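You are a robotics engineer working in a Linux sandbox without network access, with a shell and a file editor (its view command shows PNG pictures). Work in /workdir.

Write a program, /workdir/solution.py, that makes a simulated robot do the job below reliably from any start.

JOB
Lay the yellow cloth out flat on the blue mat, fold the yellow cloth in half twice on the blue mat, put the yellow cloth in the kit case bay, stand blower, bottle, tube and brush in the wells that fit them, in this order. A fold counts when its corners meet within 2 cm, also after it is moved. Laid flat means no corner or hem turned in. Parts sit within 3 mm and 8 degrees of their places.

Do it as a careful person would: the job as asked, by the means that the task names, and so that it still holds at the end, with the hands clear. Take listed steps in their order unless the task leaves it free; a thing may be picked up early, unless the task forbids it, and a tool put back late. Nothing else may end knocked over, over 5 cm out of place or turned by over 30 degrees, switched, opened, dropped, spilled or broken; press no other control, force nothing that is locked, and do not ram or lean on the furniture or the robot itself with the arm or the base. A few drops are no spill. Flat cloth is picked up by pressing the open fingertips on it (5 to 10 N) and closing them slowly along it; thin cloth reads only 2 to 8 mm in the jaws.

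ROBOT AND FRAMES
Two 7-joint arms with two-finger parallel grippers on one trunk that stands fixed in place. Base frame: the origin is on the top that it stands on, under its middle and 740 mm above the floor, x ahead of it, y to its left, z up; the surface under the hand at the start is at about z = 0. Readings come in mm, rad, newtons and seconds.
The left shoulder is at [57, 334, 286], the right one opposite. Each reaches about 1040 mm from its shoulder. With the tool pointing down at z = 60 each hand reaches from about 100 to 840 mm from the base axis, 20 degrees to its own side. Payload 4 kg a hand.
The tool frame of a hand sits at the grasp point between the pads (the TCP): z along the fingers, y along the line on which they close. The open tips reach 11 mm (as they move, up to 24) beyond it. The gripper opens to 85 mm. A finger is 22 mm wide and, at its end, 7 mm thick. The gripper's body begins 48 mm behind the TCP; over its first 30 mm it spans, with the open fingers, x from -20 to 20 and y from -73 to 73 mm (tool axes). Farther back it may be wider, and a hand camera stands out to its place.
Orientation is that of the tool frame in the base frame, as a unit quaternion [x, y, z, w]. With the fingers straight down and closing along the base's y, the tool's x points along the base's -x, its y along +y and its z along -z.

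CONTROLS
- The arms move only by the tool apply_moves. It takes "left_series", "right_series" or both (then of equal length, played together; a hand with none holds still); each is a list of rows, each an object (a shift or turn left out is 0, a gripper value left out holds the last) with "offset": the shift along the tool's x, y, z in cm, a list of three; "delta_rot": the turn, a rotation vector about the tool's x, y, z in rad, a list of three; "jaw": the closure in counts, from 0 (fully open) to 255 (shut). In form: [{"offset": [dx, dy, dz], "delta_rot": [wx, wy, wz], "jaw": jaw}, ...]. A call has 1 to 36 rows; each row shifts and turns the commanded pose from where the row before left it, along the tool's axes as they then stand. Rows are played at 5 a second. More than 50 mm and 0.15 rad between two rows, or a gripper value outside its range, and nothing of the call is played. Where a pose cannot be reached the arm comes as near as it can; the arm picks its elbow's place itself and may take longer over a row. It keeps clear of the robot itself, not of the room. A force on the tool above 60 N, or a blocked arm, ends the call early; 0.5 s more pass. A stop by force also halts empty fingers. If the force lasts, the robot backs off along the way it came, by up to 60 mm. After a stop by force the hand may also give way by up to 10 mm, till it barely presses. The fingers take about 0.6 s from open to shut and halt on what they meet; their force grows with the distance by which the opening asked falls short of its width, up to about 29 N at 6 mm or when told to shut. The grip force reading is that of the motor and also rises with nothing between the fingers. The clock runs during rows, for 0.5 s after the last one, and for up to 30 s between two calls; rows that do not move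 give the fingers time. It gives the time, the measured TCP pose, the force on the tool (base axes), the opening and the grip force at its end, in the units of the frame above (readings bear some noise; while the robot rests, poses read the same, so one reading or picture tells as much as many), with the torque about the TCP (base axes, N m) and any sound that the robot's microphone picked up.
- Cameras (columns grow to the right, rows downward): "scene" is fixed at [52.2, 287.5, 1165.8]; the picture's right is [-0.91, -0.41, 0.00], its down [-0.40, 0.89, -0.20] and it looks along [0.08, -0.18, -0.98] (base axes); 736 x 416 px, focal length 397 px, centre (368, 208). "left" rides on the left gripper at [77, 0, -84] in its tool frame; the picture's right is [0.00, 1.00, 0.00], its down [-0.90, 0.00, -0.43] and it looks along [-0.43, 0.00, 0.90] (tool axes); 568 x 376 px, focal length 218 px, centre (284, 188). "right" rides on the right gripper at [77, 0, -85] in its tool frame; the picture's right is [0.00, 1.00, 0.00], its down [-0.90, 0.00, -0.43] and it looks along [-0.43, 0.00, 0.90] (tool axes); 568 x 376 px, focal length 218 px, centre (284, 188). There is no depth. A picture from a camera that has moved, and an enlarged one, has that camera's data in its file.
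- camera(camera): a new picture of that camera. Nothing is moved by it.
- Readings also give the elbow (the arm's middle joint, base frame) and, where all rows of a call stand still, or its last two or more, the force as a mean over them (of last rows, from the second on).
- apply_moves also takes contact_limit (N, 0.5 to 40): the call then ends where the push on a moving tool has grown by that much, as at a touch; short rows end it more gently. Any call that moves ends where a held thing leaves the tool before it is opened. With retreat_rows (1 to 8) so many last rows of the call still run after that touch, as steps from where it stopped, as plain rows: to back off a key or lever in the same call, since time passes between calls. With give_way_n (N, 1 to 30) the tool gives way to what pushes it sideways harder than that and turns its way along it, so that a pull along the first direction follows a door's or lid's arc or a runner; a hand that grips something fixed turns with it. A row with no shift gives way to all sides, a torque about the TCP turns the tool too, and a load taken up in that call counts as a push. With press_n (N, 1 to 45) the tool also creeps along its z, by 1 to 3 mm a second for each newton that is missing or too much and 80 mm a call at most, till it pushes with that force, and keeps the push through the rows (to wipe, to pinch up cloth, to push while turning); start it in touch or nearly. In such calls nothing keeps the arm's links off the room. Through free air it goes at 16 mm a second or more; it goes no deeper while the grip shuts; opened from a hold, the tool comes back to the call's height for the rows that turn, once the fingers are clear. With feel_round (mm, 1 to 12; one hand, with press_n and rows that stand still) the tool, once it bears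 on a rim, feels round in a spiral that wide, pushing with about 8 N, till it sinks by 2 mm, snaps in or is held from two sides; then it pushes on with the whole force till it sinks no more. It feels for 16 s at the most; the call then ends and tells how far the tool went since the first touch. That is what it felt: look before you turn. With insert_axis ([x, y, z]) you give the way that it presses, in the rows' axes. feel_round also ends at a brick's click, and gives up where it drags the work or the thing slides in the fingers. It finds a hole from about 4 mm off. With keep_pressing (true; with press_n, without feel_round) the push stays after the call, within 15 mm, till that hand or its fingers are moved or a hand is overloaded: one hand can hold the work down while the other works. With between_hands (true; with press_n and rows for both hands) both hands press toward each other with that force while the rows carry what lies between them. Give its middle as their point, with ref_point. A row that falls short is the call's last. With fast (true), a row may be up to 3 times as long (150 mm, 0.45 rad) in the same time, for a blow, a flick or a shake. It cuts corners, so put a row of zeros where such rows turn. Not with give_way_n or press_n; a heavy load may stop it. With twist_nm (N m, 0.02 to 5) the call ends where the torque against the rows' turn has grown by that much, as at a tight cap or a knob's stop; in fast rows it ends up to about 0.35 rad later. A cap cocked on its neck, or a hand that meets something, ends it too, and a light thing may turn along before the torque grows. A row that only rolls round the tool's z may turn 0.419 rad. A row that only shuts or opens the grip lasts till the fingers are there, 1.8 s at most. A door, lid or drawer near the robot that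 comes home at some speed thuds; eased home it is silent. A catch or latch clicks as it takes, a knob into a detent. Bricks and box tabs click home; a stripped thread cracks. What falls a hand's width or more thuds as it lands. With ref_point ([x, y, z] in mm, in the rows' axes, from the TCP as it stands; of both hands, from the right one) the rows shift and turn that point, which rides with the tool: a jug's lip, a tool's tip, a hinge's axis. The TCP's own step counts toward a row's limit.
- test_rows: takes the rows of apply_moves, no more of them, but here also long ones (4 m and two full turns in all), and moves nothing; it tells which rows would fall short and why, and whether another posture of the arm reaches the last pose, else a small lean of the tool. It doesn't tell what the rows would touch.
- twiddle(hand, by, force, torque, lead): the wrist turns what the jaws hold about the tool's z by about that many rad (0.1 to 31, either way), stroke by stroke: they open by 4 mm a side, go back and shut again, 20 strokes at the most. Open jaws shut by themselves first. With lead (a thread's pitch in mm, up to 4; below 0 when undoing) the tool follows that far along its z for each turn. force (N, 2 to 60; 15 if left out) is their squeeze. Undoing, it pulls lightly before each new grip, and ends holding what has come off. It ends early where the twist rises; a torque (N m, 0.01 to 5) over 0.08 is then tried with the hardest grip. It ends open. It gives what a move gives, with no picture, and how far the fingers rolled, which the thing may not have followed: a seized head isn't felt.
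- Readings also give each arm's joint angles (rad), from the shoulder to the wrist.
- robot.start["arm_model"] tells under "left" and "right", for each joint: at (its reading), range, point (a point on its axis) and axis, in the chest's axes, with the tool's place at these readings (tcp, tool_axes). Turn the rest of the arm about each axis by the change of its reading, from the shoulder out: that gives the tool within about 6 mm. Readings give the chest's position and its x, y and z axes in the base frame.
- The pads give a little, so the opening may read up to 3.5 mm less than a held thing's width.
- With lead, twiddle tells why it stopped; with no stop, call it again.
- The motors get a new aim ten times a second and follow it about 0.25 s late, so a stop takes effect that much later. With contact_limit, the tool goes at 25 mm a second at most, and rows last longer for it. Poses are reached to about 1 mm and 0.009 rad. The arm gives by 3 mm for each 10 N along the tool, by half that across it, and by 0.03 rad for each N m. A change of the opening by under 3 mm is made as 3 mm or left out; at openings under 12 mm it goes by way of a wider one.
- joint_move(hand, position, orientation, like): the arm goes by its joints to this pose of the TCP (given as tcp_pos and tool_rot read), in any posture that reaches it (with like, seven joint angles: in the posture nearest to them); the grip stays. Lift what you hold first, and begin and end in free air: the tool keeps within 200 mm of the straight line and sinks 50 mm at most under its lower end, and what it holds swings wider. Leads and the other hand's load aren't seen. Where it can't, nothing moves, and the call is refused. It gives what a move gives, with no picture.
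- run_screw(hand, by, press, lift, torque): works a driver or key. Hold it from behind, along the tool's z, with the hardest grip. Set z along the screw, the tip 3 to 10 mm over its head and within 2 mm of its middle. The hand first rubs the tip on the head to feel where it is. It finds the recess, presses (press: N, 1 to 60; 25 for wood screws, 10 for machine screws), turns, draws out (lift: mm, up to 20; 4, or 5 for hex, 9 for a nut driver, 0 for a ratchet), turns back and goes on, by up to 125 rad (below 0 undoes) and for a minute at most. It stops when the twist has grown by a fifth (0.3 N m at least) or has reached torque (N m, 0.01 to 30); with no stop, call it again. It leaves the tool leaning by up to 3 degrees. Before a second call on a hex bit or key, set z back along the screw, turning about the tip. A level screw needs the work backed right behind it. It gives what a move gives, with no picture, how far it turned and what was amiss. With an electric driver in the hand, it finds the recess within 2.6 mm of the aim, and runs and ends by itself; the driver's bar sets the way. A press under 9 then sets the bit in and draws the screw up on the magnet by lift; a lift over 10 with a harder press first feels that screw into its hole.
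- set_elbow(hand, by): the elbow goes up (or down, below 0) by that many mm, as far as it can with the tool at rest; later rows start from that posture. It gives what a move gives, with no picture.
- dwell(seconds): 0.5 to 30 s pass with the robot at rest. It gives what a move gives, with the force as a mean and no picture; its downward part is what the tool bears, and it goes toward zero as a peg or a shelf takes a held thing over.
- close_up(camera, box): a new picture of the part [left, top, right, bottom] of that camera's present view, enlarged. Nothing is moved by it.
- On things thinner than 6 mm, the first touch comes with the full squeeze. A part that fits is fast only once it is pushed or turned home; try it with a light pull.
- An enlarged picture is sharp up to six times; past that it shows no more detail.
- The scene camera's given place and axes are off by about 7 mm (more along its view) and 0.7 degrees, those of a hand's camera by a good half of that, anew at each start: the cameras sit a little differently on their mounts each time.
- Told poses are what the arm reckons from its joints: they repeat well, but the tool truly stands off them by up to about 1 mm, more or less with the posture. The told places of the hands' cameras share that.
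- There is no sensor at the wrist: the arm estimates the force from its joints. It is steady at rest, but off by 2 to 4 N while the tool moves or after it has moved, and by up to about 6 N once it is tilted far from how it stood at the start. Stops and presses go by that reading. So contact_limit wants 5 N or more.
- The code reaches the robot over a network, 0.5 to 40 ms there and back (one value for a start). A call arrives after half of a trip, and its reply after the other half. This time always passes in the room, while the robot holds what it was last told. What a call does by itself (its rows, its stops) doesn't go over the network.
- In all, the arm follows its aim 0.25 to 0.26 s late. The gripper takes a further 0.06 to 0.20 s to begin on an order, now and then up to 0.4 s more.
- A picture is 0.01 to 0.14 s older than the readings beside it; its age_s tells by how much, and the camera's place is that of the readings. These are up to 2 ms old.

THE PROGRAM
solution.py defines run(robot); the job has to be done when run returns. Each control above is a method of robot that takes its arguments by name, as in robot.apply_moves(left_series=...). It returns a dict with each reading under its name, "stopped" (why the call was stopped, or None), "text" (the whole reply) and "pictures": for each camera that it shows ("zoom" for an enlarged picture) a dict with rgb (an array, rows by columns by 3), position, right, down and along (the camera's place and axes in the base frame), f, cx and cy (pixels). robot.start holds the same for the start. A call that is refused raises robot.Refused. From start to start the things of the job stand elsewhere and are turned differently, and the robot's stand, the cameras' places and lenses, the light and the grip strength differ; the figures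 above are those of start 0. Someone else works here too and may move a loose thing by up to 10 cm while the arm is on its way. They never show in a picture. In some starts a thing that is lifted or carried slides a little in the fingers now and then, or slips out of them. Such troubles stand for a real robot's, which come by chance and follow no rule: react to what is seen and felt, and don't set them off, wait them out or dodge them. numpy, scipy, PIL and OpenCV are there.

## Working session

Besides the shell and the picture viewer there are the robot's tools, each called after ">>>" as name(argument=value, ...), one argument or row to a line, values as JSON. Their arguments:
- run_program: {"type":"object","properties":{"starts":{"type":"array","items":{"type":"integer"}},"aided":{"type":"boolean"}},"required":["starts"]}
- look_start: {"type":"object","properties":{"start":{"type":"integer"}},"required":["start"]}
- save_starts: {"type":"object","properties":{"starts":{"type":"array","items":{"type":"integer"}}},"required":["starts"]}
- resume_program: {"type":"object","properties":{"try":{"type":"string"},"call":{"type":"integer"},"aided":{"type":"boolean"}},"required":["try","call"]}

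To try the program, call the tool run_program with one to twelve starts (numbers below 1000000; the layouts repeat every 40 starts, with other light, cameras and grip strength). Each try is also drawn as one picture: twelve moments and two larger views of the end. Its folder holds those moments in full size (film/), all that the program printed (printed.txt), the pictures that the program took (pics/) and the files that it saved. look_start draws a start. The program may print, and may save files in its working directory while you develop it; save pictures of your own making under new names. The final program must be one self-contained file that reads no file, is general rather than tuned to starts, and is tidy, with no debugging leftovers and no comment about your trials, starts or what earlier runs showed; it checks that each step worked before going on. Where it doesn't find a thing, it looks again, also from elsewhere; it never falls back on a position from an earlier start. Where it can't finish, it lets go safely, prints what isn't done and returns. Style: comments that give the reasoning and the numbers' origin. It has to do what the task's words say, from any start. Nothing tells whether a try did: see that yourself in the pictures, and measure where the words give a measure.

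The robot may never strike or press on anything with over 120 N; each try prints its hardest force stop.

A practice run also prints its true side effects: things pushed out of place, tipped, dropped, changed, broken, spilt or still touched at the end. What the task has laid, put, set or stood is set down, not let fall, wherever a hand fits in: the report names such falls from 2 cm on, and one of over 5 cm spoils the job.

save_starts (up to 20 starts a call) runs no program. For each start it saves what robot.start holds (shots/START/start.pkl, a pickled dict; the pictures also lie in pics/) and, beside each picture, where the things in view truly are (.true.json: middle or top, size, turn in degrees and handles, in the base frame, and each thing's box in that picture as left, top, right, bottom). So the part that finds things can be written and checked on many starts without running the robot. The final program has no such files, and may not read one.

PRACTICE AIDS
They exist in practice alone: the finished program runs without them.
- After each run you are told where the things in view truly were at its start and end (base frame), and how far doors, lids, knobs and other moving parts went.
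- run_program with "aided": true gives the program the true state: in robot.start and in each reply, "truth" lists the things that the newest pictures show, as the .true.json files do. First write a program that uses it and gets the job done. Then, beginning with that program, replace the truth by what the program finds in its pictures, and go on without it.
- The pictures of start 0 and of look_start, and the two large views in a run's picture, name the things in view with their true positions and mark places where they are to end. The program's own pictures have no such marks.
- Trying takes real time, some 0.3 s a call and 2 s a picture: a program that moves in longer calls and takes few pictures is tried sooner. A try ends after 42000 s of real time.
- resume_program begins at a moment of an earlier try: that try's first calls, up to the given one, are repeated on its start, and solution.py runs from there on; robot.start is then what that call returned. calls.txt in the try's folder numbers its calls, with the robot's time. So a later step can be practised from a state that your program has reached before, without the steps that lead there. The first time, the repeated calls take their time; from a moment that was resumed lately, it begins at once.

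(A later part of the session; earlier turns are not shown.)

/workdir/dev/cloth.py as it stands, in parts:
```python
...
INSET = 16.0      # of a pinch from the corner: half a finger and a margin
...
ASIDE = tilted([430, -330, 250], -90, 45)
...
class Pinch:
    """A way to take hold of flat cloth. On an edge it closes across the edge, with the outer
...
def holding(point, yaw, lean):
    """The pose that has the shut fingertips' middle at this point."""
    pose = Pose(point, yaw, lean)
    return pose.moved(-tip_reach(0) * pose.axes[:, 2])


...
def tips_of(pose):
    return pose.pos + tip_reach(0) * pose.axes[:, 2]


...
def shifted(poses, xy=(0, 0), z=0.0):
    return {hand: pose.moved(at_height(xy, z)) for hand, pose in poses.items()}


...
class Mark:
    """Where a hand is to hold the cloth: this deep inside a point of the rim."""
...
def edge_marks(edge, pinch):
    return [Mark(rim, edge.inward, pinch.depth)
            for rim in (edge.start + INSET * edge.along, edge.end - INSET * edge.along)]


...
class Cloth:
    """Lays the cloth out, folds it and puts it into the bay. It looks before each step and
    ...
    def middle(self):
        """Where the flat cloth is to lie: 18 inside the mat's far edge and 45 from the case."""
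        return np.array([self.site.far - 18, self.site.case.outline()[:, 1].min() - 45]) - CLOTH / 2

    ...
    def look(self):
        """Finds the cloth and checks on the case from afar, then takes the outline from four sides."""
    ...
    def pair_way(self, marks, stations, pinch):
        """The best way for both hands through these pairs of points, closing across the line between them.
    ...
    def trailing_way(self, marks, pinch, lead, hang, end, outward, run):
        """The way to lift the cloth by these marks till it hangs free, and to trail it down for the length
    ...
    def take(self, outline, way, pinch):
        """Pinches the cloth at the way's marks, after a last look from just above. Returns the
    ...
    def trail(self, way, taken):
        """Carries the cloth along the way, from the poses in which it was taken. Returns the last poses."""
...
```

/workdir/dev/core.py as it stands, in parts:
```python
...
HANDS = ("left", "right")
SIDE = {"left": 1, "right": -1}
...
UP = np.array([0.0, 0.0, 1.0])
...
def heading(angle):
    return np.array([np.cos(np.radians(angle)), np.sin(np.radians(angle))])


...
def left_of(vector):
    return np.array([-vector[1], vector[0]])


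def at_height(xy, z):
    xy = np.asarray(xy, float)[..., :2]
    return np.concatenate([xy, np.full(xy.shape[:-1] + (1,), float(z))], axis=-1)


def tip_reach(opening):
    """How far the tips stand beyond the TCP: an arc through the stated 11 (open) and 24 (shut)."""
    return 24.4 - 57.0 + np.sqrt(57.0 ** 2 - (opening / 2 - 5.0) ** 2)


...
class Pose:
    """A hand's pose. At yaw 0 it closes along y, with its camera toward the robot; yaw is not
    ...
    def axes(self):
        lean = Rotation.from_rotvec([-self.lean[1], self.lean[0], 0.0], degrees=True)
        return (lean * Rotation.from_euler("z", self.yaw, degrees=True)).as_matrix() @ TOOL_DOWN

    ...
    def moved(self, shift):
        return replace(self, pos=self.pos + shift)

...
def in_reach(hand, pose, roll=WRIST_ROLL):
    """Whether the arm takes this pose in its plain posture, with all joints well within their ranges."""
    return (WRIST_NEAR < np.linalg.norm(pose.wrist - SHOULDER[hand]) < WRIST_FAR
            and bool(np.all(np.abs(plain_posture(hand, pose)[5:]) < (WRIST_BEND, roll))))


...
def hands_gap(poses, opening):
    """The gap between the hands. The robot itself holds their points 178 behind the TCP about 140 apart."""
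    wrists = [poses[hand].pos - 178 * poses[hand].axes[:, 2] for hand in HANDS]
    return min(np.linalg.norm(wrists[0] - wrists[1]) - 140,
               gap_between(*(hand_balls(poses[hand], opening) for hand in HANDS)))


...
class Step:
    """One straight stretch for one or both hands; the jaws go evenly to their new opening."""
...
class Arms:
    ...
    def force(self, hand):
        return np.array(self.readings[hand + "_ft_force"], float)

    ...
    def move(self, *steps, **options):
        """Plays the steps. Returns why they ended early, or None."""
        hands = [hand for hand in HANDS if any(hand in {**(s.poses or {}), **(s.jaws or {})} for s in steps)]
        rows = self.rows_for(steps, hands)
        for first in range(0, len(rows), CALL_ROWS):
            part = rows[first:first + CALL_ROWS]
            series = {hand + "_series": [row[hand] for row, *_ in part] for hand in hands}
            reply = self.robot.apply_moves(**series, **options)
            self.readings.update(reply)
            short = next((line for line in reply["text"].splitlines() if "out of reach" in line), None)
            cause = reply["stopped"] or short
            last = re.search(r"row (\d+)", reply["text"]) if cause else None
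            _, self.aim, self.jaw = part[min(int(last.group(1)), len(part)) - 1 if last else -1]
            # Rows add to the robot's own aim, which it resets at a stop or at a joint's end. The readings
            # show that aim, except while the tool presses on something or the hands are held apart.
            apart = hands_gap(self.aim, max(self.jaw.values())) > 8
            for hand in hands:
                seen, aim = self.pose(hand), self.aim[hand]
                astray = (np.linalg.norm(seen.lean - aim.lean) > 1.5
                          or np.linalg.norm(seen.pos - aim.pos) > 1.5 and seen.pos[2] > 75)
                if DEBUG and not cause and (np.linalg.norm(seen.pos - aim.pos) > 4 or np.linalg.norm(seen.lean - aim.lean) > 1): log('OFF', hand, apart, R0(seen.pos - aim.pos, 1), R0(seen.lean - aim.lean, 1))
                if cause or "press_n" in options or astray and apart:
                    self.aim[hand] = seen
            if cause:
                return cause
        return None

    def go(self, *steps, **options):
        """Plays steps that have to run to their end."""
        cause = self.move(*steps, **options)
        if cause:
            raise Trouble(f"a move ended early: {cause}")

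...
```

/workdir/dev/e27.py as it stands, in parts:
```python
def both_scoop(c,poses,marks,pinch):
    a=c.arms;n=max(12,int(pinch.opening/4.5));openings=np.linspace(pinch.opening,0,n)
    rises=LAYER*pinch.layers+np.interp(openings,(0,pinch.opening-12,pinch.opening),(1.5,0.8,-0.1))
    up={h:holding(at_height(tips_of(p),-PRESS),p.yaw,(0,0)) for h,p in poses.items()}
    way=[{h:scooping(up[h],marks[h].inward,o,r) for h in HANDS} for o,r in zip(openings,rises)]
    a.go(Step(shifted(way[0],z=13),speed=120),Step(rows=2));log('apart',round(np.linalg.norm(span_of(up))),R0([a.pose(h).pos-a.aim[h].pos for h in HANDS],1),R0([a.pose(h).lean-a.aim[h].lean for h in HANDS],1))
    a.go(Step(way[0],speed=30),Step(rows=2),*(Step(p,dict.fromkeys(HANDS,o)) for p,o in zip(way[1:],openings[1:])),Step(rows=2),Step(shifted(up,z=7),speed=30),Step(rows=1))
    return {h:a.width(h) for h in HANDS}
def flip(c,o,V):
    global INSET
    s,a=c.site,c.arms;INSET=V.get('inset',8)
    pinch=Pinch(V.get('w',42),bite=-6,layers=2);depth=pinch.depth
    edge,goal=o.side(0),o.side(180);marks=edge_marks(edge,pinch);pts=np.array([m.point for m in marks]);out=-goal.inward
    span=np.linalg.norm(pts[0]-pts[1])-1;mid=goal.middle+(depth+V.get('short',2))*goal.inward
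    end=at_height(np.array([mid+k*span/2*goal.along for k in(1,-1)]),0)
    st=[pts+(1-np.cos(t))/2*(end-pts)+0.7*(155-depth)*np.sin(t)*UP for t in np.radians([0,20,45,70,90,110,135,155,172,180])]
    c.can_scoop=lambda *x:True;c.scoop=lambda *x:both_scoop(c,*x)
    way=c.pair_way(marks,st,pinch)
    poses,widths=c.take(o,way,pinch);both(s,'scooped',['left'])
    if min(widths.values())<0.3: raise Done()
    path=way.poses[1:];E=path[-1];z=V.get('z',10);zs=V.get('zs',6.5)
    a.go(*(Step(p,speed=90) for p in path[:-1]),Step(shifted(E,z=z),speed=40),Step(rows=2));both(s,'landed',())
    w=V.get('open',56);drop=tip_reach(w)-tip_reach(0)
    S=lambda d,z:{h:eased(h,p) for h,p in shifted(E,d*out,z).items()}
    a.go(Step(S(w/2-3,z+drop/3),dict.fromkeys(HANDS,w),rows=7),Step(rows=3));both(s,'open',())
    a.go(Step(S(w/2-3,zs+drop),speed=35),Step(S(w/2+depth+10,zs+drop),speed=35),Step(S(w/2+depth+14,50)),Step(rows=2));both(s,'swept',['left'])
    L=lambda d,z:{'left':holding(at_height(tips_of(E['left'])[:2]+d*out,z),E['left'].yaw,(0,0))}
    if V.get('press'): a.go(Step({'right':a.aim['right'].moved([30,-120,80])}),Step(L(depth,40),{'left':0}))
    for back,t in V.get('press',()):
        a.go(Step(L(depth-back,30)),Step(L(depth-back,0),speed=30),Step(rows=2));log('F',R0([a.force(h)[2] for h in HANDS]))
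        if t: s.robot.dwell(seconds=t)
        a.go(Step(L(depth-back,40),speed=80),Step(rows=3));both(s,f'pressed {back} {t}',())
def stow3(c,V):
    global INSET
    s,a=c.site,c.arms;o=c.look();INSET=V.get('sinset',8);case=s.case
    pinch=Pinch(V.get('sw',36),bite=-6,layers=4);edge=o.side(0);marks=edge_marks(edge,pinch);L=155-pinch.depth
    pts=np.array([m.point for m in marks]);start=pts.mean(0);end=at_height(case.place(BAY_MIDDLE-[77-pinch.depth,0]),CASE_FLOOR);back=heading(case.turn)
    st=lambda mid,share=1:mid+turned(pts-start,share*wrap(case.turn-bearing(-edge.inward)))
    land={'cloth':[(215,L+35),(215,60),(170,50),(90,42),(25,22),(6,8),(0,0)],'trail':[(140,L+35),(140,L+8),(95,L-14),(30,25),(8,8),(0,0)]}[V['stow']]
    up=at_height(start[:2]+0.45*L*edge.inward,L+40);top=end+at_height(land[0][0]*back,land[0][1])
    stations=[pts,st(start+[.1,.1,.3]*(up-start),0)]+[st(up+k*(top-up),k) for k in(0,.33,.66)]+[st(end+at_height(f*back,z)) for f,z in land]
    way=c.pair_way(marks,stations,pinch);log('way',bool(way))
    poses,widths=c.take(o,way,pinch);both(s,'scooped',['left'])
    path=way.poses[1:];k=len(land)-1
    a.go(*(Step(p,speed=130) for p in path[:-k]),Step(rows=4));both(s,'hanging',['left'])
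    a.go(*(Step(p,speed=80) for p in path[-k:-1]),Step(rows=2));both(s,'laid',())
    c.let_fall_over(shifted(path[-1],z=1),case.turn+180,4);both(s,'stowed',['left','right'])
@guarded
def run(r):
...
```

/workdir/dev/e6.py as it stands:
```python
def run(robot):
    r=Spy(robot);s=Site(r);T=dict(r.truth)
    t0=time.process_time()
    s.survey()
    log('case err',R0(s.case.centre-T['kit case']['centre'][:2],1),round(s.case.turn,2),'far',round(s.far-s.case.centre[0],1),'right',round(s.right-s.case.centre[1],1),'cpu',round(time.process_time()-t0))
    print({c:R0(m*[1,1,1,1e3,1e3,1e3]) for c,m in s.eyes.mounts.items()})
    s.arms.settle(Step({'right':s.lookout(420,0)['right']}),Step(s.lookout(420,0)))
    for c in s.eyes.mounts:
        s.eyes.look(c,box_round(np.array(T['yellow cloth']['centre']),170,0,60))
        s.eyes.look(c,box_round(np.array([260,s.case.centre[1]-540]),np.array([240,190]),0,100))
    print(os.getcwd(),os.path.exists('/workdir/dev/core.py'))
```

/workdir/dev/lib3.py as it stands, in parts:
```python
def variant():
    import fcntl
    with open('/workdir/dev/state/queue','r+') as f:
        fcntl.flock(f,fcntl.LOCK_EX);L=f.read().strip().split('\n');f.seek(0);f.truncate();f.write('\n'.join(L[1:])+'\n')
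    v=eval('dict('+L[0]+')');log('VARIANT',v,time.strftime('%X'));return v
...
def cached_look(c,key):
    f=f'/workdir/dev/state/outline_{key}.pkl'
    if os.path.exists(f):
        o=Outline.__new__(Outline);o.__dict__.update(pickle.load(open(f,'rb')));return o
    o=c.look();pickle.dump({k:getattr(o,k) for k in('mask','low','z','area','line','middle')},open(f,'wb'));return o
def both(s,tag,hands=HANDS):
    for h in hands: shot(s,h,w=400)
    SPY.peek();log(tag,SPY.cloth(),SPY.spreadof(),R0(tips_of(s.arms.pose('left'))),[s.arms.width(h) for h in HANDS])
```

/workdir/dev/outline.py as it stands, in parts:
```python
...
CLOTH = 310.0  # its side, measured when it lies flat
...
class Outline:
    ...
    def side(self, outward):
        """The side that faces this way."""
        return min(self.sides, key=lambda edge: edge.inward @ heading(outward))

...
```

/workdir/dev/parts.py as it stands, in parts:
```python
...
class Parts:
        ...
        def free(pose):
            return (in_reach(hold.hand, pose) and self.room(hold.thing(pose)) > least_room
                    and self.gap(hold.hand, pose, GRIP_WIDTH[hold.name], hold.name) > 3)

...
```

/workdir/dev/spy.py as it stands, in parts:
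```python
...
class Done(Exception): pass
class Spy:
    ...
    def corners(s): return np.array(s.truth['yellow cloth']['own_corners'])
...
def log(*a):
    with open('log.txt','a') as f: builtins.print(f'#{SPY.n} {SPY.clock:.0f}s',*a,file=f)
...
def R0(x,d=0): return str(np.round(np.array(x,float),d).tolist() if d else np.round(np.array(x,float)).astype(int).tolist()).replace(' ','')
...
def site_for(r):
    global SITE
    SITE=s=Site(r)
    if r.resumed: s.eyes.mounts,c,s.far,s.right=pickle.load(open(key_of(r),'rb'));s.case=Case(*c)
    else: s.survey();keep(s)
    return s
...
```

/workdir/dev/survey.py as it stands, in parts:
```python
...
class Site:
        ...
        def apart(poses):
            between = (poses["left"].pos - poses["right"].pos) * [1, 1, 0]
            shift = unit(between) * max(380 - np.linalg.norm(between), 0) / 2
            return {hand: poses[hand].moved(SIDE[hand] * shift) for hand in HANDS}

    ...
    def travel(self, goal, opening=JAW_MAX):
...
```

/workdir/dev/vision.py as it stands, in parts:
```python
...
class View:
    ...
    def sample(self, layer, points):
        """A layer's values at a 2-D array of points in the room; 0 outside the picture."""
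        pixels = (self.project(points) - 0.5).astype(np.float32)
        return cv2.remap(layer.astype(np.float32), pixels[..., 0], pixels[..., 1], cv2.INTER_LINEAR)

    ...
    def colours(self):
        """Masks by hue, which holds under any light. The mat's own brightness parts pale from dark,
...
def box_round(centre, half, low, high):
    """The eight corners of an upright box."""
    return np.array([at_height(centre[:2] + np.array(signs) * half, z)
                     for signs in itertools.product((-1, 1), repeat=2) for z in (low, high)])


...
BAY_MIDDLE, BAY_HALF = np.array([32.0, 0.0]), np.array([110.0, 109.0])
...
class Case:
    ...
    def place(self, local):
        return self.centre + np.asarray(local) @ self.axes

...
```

```bash
cd /workdir
python3 - <<'E'
s=open('/workdir/dev/e27.py').read()
s=s[:s.index("def flip(")]+'''def flip(c,o,V):
    global INSET
    s,a=c.site,c.arms;INSET=V.get('inset',9)
    pinch=Pinch(V.get('w',42),bite=-6,layers=2);depth=pinch.depth
    edge,goal=o.side(180),o.side(0);marks=edge_marks(edge,pinch);pts=np.array([m.point for m in marks]);out=-goal.inward
    span=np.linalg.norm(pts[0]-pts[1])-1;mid=goal.middle+(depth+V.get('short',-2))*goal.inward
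    end=at_height(np.array([mid+k*span/2*goal.along for k in(1,-1)]),0)
    st=[pts+(1-np.cos(t))/2*(end-pts)+0.7*(155-depth)*np.sin(t)*UP for t in np.radians([0,20,45,70,90,110,135,155,172,180])]
    c.can_scoop=lambda *x:True;c.scoop=lambda *x:both_scoop(c,*x)
    c.scoop_steps=lambda *x:[]
    way=c.pair_way(marks,st,pinch)
    poses,widths=c.take(o,way,pinch);both(s,'scooped',[])
    if min(widths.values())<0.3: raise Done()
    path=way.poses[1:];E={h:holding(at_height(tips_of(p),0),p.yaw,(0,0)) for h,p in path[-1].items()};z=V.get('z',10);zs=V.get('zs',11)
    a.go(*(Step(p,speed=90) for p in path[:-1]),Step(shifted(E,z=z),speed=40),Step(rows=2));both(s,'landed',())
    w=V.get('open',50);drop=tip_reach(w)-tip_reach(0)
    S=lambda d,z:shifted(E,(w/2+d)*out,z+drop)
    a.go(Step(S(-3,zs+3),dict.fromkeys(HANDS,w),rows=6),Step(rows=3));both(s,'open',['left'])
    a.go(Step(S(16,zs+2),speed=35),Step(S(depth-4,zs-1),speed=35),Step(rows=1));both(s,'swept',[])
    a.go(Step(S(depth-1,2.2),speed=25),Step(rows=3));both(s,'pressed',[]);log('F',R0([a.force(h)[2] for h in HANDS]))
    if V.get('t'): s.robot.dwell(seconds=V['t'])
    a.go(Step(S(depth-1,50),speed=60),Step(rows=2));both(s,'free',['left'])
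def jaw_at(point,yaw,lean,opening):
    p=Pose(point,yaw,lean);c=p.axes[:,1]*np.sign(p.axes[0,1])
    return p.moved(-opening/2*c-tip_reach(opening)*p.axes[:,2])
def stow4(c,V):
    global INSET
    s,a=c.site,c.arms;o=c.look();case=s.case;rim=s.far+7;O=V.get('o',21);INSET=11
    yaws={'left':270,'right':-270};crease,free=o.side(180),o.side(0);log('sides',R0([crease.start,crease.end,free.start,free.end]))
    y=free.middle[1];half=free.length/2-INSET
    at=lambda x,z:{h:holding([x-7,y+SIDE[h]*67,z],yaws[h],(0,0)) for h in HANDS}
    x0=min(crease.start[0],crease.end[0])-12;x1=crease.middle[0]+rim+O-free.middle[0]
    s.travel(at(x0,70),0)
    a.go(Step(at(x0,12),speed=100),Step(at(x0,1.6),speed=30),Step(at(x1,1.6),speed=35),Step(rows=1),Step(at(x1-8,1.6),speed=40),Step(at(x1-8,80)),Step(rows=2));both(s,'pushed',['left'])
    th=V.get('lean',25);P=lambda dx,z,w:{h:jaw_at([rim+dx,y+SIDE[h]*half,z],yaws[h],(th,6*SIDE[h]),w) for h in HANDS}
    log('reach',[in_reach(h,p) for q in(P(32,-22,85),P(2,5,0)) for h,p in q.items()])
    a.go(Step(P(32,70,85),dict.fromkeys(HANDS,85)),Step(rows=2));both(s,'above',['left'])
    a.go(Step(P(32,-22,85),speed=90),Step(P(15,-21,85),speed=40),Step(P(4,-4,85),speed=30),Step(P(2,5,85),speed=30),Step(rows=1));both(s,'under',['left']);log('F',R0([a.force(h) for h in HANDS]))
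    a.go(*(Step(P(2,5,w),dict.fromkeys(HANDS,w)) for w in(70,55,42,30,22,15,9,4,0)),Step(rows=2));both(s,'shut',['left']);log('F',R0([a.force(h) for h in HANDS]))
    pinch=Pinch(20,bite=0,layers=4);marks=[Mark(np.array([rim+O,y+k*half]),np.array([-1.,0]),O) for k in(1,-1)]
    way=c.trailing_way(marks,pinch,0,150,case.place(BAY_MIDDLE+[57,0]),case.turn,135);log('way',bool(way),[(round(p.yaw),R0(p.lean)) for p in way.poses[-1].values()])
    end=c.trail(way,way.poses[0]);both(s,'laid',[])
    a.go(Step(shifted(end,z=5),speed=30),Step(shifted(end,4*heading(case.turn),5),dict.fromkeys(HANDS,14),rows=3),Step(rows=2),Step(shifted(end,4*heading(case.turn),70),speed=60),Step(rows=2));both(s,'stowed')
@guarded
def run(r):
    V=variant();s=site_for(r);c=Cloth(s);o=cached_look(c,'strip11');flip(c,o,V)
    stow4(c,V)
'''
open('/workdir/dev/e28.py','w').write(s)
E
cat > dev/state/queue <<'E'
w=42
E
./mk core vision survey outline hang cloth spy lib3 e28
```

```text
(no output)
```

>>> resume_program(
  try="020_start11",
  call=294,
  aided=true,
)

```text
start 11: the program ran to its end; ended at 488 s after 59 calls; force stops 0; side effects: none; picture: runs/052_start11/film.png
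truly, at the start (base frame, mm): yellow cloth middle [256.0, -31.0, 16.0], its own corners [[302.0, -169.0, 1.0], [236.0, -82.0, 2.0], [288.0, 77.0, 1.0], [283.0, -52.0, 34.0]], 25% lying open; blue mat top [235.0, -40.0, 0.0], turned 90.0 degrees; kit case bay top [377.0, 260.0, 4.0], turned 90.0 degrees; air blower middle [179.0, -324.0, 58.0], turned -146.0 degrees; lens fluid bottle middle [153.0, -167.0, 40.0], turned 176.0 degrees; swab tube middle [273.0, -245.0, 40.0], turned -76.0 degrees; lens brush middle [294.0, -288.0, 37.0], turned 58.0 degrees; kit case middle [345.0, 260.0, 14.0], turned 90.0 degrees
truly, at the end (base frame, mm): yellow cloth middle [384.0, 244.0, 10.0], its own corners [[454.0, 325.0, 24.0], [345.0, 191.0, 13.0], [443.0, 329.0, 13.0], [453.0, 328.0, 25.0]], 25% lying open; blue mat top [235.0, -40.0, 0.0], turned 90.0 degrees; kit case bay top [377.0, 260.0, 4.0], turned 90.0 degrees; air blower middle [176.0, -381.0, 58.0], turned -146.0 degrees; lens fluid bottle middle [399.0, -365.0, 40.0], turned -93.0 degrees; swab tube middle [256.0, -364.0, 40.0], turned -46.0 degrees; lens brush middle [335.0, -378.0, 37.0], turned 58.0 degrees; kit case middle [345.0, 260.0, 14.0], turned 90.0 degrees; brown shipping box lid flap middle [315.0, 543.0, 2.0], turned to 0.0 degrees (shut 90.0, open 0.0); brown shipping box lid middle [315.0, 644.0, 2.0], turned to 0.0 degrees (shut 90.0, open 0.0); brown shipping box right lid wing middle [209.0, 641.0, 2.0], turned to 0.0 degrees (shut 90.0, open 0.0); brown shipping box left back ear middle [431.0, 751.0, 2.0], turned to 0.0 degrees (shut 90.0, open 0.0)
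truly, parts that move: brown shipping box lid flap turns from 90 (shut) to 0 (open) degrees: 0 at the start, 0 to 0 on the way, 0 at the end; brown shipping box lid turns from 90 (shut) to 0 (open) degrees: 0 at the start, 0 to 0 on the way, 0 at the end; brown shipping box right lid wing turns from 90 (shut) to 0 (open) degrees: 0 at the start, 0 to 0 on the way, 0 at the end; brown shipping box left lid wing turns from 90 (shut) to 0 (open) degrees: 0 at the start, 0 to 0 on the way, 0 at the end; brown shipping box left back ear turns from 90 (shut) to 0 (open) degrees: 0 at the start, 0 to 0 on the way, 0 at the end; brown shipping box back wall turns from 90 (shut) to 0 (open) degrees: -0 at the start, -0 to -0 on the way, -0 at the end
ok 488s stages  troubles 0
```

```bash
cd /workdir; for r in runs/052_*; do cut -c1-170 $r/log.txt | grep -v shift; done; cp runs/052_start11/side.png pics/a.png
```

```text
#4 413s VARIANT {'w': 42} 09:57:39
#7 420s way 40 [(272, -10), (-268, 5), (270, -10), (-270, 5)]
#10 422s apart 136 [[0.1,-0.3,-1.0],[0.1,0.7,-0.1]] [[0.2,-0.3],[0.3,0.2]]
#11 426s OFF right False [0.1,3.8,-0.1] [1.9,0.7]
#12 426s scooped [[514,-12,1],[234,-14,17],[235,-13,26],[511,-11,1]] top 26 open 0.46 MISS1 9 [235,-12,6] [2.6, 3.5]
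#13 432s OFF right False [0.3,3.5,-7.7] [2.1,0.7]
#14 432s landed [[514,-11,1],[482,-16,21],[482,-15,30],[511,-10,1]] top 30 open 0.25 MISS1 9 MISS2 43 [482,-14,10] [2.6, 3.5]
#15 434s OFF right False [0.2,2.6,-10.2] [2.2,0.6]
#17 434s open [[532,-10,1],[509,-20,8],[524,-20,14],[529,-10,1]] top 20 open 0.27 MISS1 16 MISS2 26 [504,-14,11] [49.9, 49.6]
#18 436s OFF right False [0.6,2.8,-8.9] [2.5,0.6]
#19 436s swept [[544,-6,1],[522,-18,8],[537,-16,14],[541,-6,1]] top 20 open 0.26 MISS1 16 MISS2 26 [539,-13,6] [49.9, 50.6]
#20 438s OFF right False [0.9,3.2,-1.9] [2.8,0.6]
#21 438s pressed [[546,-6,1],[525,-18,3],[539,-15,10],[543,-6,1]] top 20 open 0.26 MISS1 16 MISS2 24 [541,-14,0] [50.6, 51.8]
#21 438s F [2,19]
#22 440s OFF right False [1.1,3.1,-11.5] [2.1,0.7]
#24 440s free [[546,-6,1],[524,-18,8],[539,-16,13],[543,-6,1]] top 20 open 0.26 MISS1 16 MISS2 26 [542,-13,47] [49.9, 49.6]
#26 447s OFF right True [12.9,7.9,-4.6] [1.9,0.9]
#28 447s unwind right 97
#37 457s look o00
#37 457s sides [[388,-35],[425,-189],[564,-158],[548,-5]]
#42 467s pushed [[546,-6,1],[524,-18,8],[539,-16,13],[543,-6,1]] top 20 open 0.26 MISS1 16 MISS2 26 [395,-14,81] [0.0, 0.0]
#42 467s reach [True, True, True, True]
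#45 469s above [[546,-6,1],[524,-18,8],[539,-16,13],[543,-6,1]] top 20 open 0.26 MISS1 16 MISS2 26 [528,-16,76] [85.1, 85.1]
#48 473s under [[542,-9,16],[523,-18,9],[537,-18,18],[540,-7,16]] top 32 open 0.24 MISS1 17 MISS2 22 [497,-16,11] [85.1, 85.1]
#48 473s F [[0,0,-2],[1,-1,-1]]
#51 476s shut [[545,-12,13],[538,-20,5],[544,-17,11],[544,-9,12]] top 28 open 0.24 MISS1 9 MISS2 14 [541,-15,5] [2.6, 2.6]
#51 476s F [[-1,0,0],[0,-1,1]]
#51 476s way True [(270, '[0,0]'), (-270, '[0,-5]')]
#53 482s hanging [2.6, 2.6] 
#55 485s laid [[427,327,22],[340,189,14],[427,322,18],[427,329,19]] top 38 open 0.23  [427,325,12] [2.6, 2.6]
#59 488s stowed [[454,325,24],[345,191,13],[443,329,13],[453,328,25]] top 34 open 0.25  [439,325,74] [14.1, 14.1]
```

View /workdir/pics/a.png

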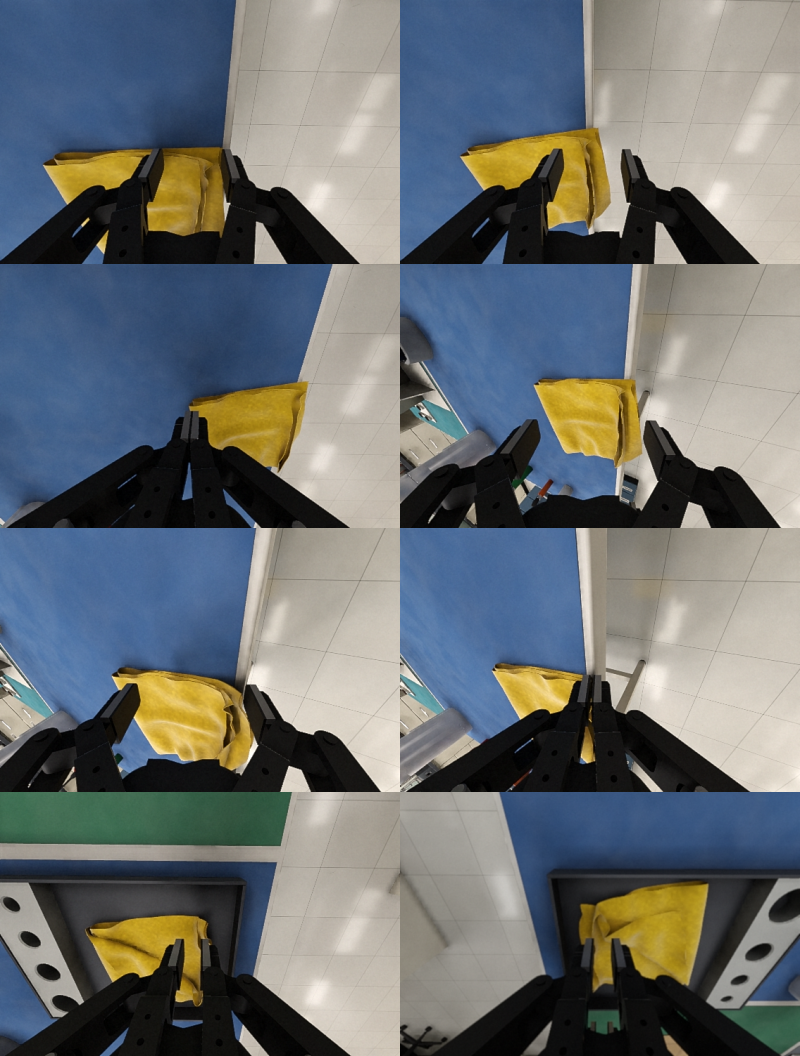

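```bash
cd /workdir
python3 - <<'E'
s=open('/workdir/dev/core.py').read()
s=s.replace("apart = hands_gap(self.aim, max(self.jaw.values())) > 8","apart = hands_gap(self.aim, max(self.jaw.values())) > 0")
s=s.replace('''about 140 apart."""
    wrists = [poses[hand].pos - 178 * poses[hand].axes[:, 2] for hand in HANDS]
    return min(np.linalg.norm(wrists[0] - wrists[1]) - 140,''','''about 131 apart."""
    wrists = [poses[hand].pos - 178 * poses[hand].axes[:, 2] for hand in HANDS]
    return min(np.linalg.norm(wrists[0] - wrists[1]) - 133,''')
open('/workdir/dev/core.py','w').write(s)
E
cat > dev/e29.py <<'E'
YAWS={'left':270,'right':-270}
def jaw_at(point,yaw,lean,opening):
    p=Pose(point,yaw,lean);c=p.axes[:,1]*np.sign(p.axes[0,1])
    return p.moved(-opening/2*c-tip_reach(opening)*p.axes[:,2])
def push(c,x0,x1,y):
    s,a=c.site,c.arms;at=lambda x,z:{'left':Pose([x-11,y,z+tip_reach(85)],180)}
    s.travel({**at(x0-10,70),'right':ASIDE},85)
    a.go(Step(at(x0-10,12),speed=100),Step(at(x0-10,1.0),speed=30),Step(rows=1),Step(at(x1,1.0),speed=35),Step(rows=1),Step(at(x1-8,1.0),speed=40),Step(at(x1-8,80)),Step(rows=2));both(s,'pushed',['left'])
def edge_grip(c,y,half,V):
    s,a=c.site,c.arms;rim=s.far+7;th=V.get('lean',25)
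    P=lambda dx,z,w:{h:jaw_at([rim+dx,y+SIDE[h]*half,z],YAWS[h],(th,5*SIDE[h]),w) for h in HANDS}
    s.travel(P(32,70,85),85)
    a.go(Step(P(32,-25,85),speed=90),Step(P(14,-25,85),speed=40),Step(P(4,-8,85),speed=30),Step(P(2,5,85),speed=30),Step(rows=1));both(s,'under',[])
    a.go(*(Step(P(2,5,w),dict.fromkeys(HANDS,w)) for w in(70,55,42,30,22,15,9,4,0)),Step(rows=2));both(s,'shut',[])
def corner_seen(c,hand,guess,side):
    s=c.site;v=s.eyes.look(hand,box_round(guess,60,0,5));xs=np.arange(45,-45,-.5)
    def first(p0,d):
        P=at_height(p0+np.arange(-8,9,4)[:,None,None]*left_of(d)+xs[:,None]*d,2)
        Y=v.sample(v.colours['yellow'],P)>.5;return float(np.median(xs[np.argmax(Y,axis=1)]))
    x=first(guess+[0,-side*22],np.array([1.,0]));y=first(guess+[x-22,0],np.array([0.,side]))
    return guess+[x,side*y]
def t2(c,o,V):
    s,a=c.site,c.arms;rim=s.far+7;near,far=o.side(180),o.side(0);y=far.middle[1];half=far.length/2-11
    push(c,near.middle[0],near.middle[0]+rim+20-far.middle[0],near.middle[1])
    y=(corner_seen(c,'left',np.array([rim+20,y+77]),1)[1]*0+y)
    edge_grip(c,y,half,V);D=V.get('D',20);L=CLOTH-D;Y=0;half-=1
    H=lambda x,z,lean=0,y=Y:{h:holding([x,y+SIDE[h]*half,z],YAWS[h],(lean,5*SIDE[h])) for h in HANDS}
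    end=s.far-8
    a.go(Step(H(rim-5,60,20,y),speed=80),Step(H(rim-10,200,5,y),speed=130),Step(H(rim+20,L+10,0,y),speed=130),Step(H(rim+55,L+20),speed=130),Step(rows=3),Step(H(rim+55,170),speed=130),Step(rows=2));both(s,'hanging',[])
    xr=end-V.get('back',185)
    a.go(Step(H(rim-10,140),speed=110),Step(H(xr,120),speed=90),Step(rows=3));both(s,'half',['left'])
    K={h:corner_seen(c,h,np.array([end,Y+SIDE[h]*77.]),SIDE[h]) for h in HANDS};log('seen',R0(list(K.values())))
    more=np.mean([k[0] for k in K.values()])-end
    if more>3: a.go(Step(H(xr-more,120),speed=60),Step(rows=2));K={h:k-[more,0] for h,k in K.items()}
    x=np.mean([k[0] for k in K.values()])-D;yy=K['left'][1]-11-half
    a.go(Step(H(x-115,108,8,yy),speed=80),Step(H(x-75,80,16,yy),speed=80),Step(H(x-42,48,22,yy),speed=70),Step(rows=2));both(s,'close',['left'])
    K={h:corner_seen(c,h,K[h],SIDE[h]) for h in HANDS};log('seen',R0(list(K.values())));yy=K['left'][1]-11-half
    E=lambda dx,z,w:{h:jaw_at([K[h][0]-D+dx,yy+SIDE[h]*half,z],YAWS[h],(28,5*SIDE[h]),w) for h in HANDS}
    a.go(Step(E(-14,20,0),speed=60),Step(E(0,9,0),speed=40),Step(rows=2));both(s,'landed',[])
    a.go(Step(E(0,9,18),dict.fromkeys(HANDS,18),rows=3),Step(rows=1),Step(E(D+6,9,18),speed=35),Step(E(D+30,40,18),speed=60),Step(E(D+30,80,18)),Step(rows=2));both(s,'free',['left'])
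def stow4(c,V):
    s,a=c.site,c.arms;o=c.look();case=s.case;rim=s.far+7;O=20
    crease,free=o.side(180),o.side(0);log('sides',R0([crease.start,crease.end,free.start,free.end]))
    y=free.middle[1];half=free.length/2-11
    push(c,min(crease.start[0],crease.end[0]),crease.middle[0]+rim+O-free.middle[0],crease.middle[1])
    edge_grip(c,y,half,V)
    pinch=Pinch(20,bite=0,layers=1);marks=[Mark(np.array([rim+O,y+k*half]),np.array([-1.,0]),O) for k in(1,-1)]
    way=c.trailing_way(marks,pinch,0,150,case.place(BAY_MIDDLE+[57,0]),case.turn,135)
    end=c.trail(way,way.poses[0]);both(s,'laid',[])
    a.go(Step(shifted(end,z=6),speed=30),Step(shifted(end,0*heading(case.turn),6),dict.fromkeys(HANDS,14),rows=3),Step(rows=2),Step(shifted(end,4*heading(case.turn),70),speed=60),Step(rows=2));both(s,'stowed')
@guarded
def run(r):
    V=variant();s=site_for(r);c=Cloth(s);o=cached_look(c,'strip11');t2(c,o,V)
    if cdist(SPY.corners(),SPY.corners()).max()<30: stow4(c,V)
E
cat > dev/state/queue <<'E'
D=20
E
./mk core vision survey outline hang cloth spy lib3 e29
```

```text
(no output)
```

>>> resume_program(
  try="020_start11",
  call=294,
  aided=true,
)

```text
start 11: the program ran to its end; ended at 459 s after 34 calls; force stops 0; side effects: none; picture: runs/053_start11/film.png
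truly, at the start (base frame, mm): yellow cloth middle [256.0, -31.0, 16.0], its own corners [[302.0, -169.0, 1.0], [236.0, -82.0, 2.0], [288.0, 77.0, 1.0], [283.0, -52.0, 34.0]], 25% lying open; blue mat top [235.0, -40.0, 0.0], turned 90.0 degrees; kit case bay top [377.0, 260.0, 4.0], turned 90.0 degrees; air blower middle [179.0, -324.0, 58.0], turned -146.0 degrees; lens fluid bottle middle [153.0, -167.0, 40.0], turned 176.0 degrees; swab tube middle [273.0, -245.0, 40.0], turned -76.0 degrees; lens brush middle [294.0, -288.0, 37.0], turned 58.0 degrees; kit case middle [345.0, 260.0, 14.0], turned 90.0 degrees
truly, at the end (base frame, mm): yellow cloth middle [371.0, -80.0, 3.0], its own corners [[525.0, -8.0, 1.0], [219.0, -14.0, 2.0], [218.0, -8.0, 1.0], [522.0, -7.0, 1.0]], 48% lying open; blue mat top [235.0, -40.0, 0.0], turned 90.0 degrees; kit case bay top [377.0, 260.0, 4.0], turned 90.0 degrees; air blower middle [176.0, -381.0, 58.0], turned -146.0 degrees; lens fluid bottle middle [399.0, -365.0, 40.0], turned -93.0 degrees; swab tube middle [256.0, -364.0, 40.0], turned -46.0 degrees; lens brush middle [335.0, -378.0, 37.0], turned 58.0 degrees; kit case middle [345.0, 260.0, 14.0], turned 90.0 degrees
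ok 459s stages  troubles 0
```

```bash
cd /workdir; for r in runs/053_*; do cut -c1-170 $r/log.txt | grep -v shift; done; cp runs/053_start11/side.png pics/a.png
```

```text
#4 413s VARIANT {'D': 20} 10:14:38
#9 422s pushed [[525,-8,1],[219,-14,2],[218,-8,1],[522,-7,1]] top 25 open 0.48 MISS1 6 [224,-83,66] [85.1, 85.1]
#14 433s under [[525,-8,1],[219,-14,2],[218,-8,1],[522,-7,1]] top 25 open 0.48 MISS1 6 [497,-17,11] [85.1, 85.1]
#16 436s shut [[525,-8,1],[219,-14,2],[218,-8,1],[522,-7,1]] top 25 open 0.48 MISS1 6 [541,-17,5] [0.0, 0.0]
#18 442s hanging [[525,-8,1],[219,-14,2],[218,-8,1],[522,-7,1]] top 25 open 0.48 MISS1 6 [594,64,171] [0.0, 0.0]
#21 447s half [[525,-8,1],[219,-14,2],[218,-8,1],[522,-7,1]] top 25 open 0.48 MISS1 6 [339,65,120] [0.0, 0.0]
#23 447s seen [[569,122],[523,-122]]
#27 452s close [[525,-8,1],[219,-14,2],[218,-8,1],[522,-7,1]] top 25 open 0.48 MISS1 6 [462,112,48] [0.0, 0.0]
#29 452s seen [[592,167],[525,-122]]
#31 456s landed [[525,-8,1],[219,-14,2],[218,-8,1],[522,-7,1]] top 25 open 0.48 MISS1 6 [572,156,10] [0.0, 0.0]
#34 459s free [[525,-8,1],[219,-14,2],[218,-8,1],[522,-7,1]] top 25 open 0.48 MISS1 6 [613,157,85] [17.9, 17.9]
```

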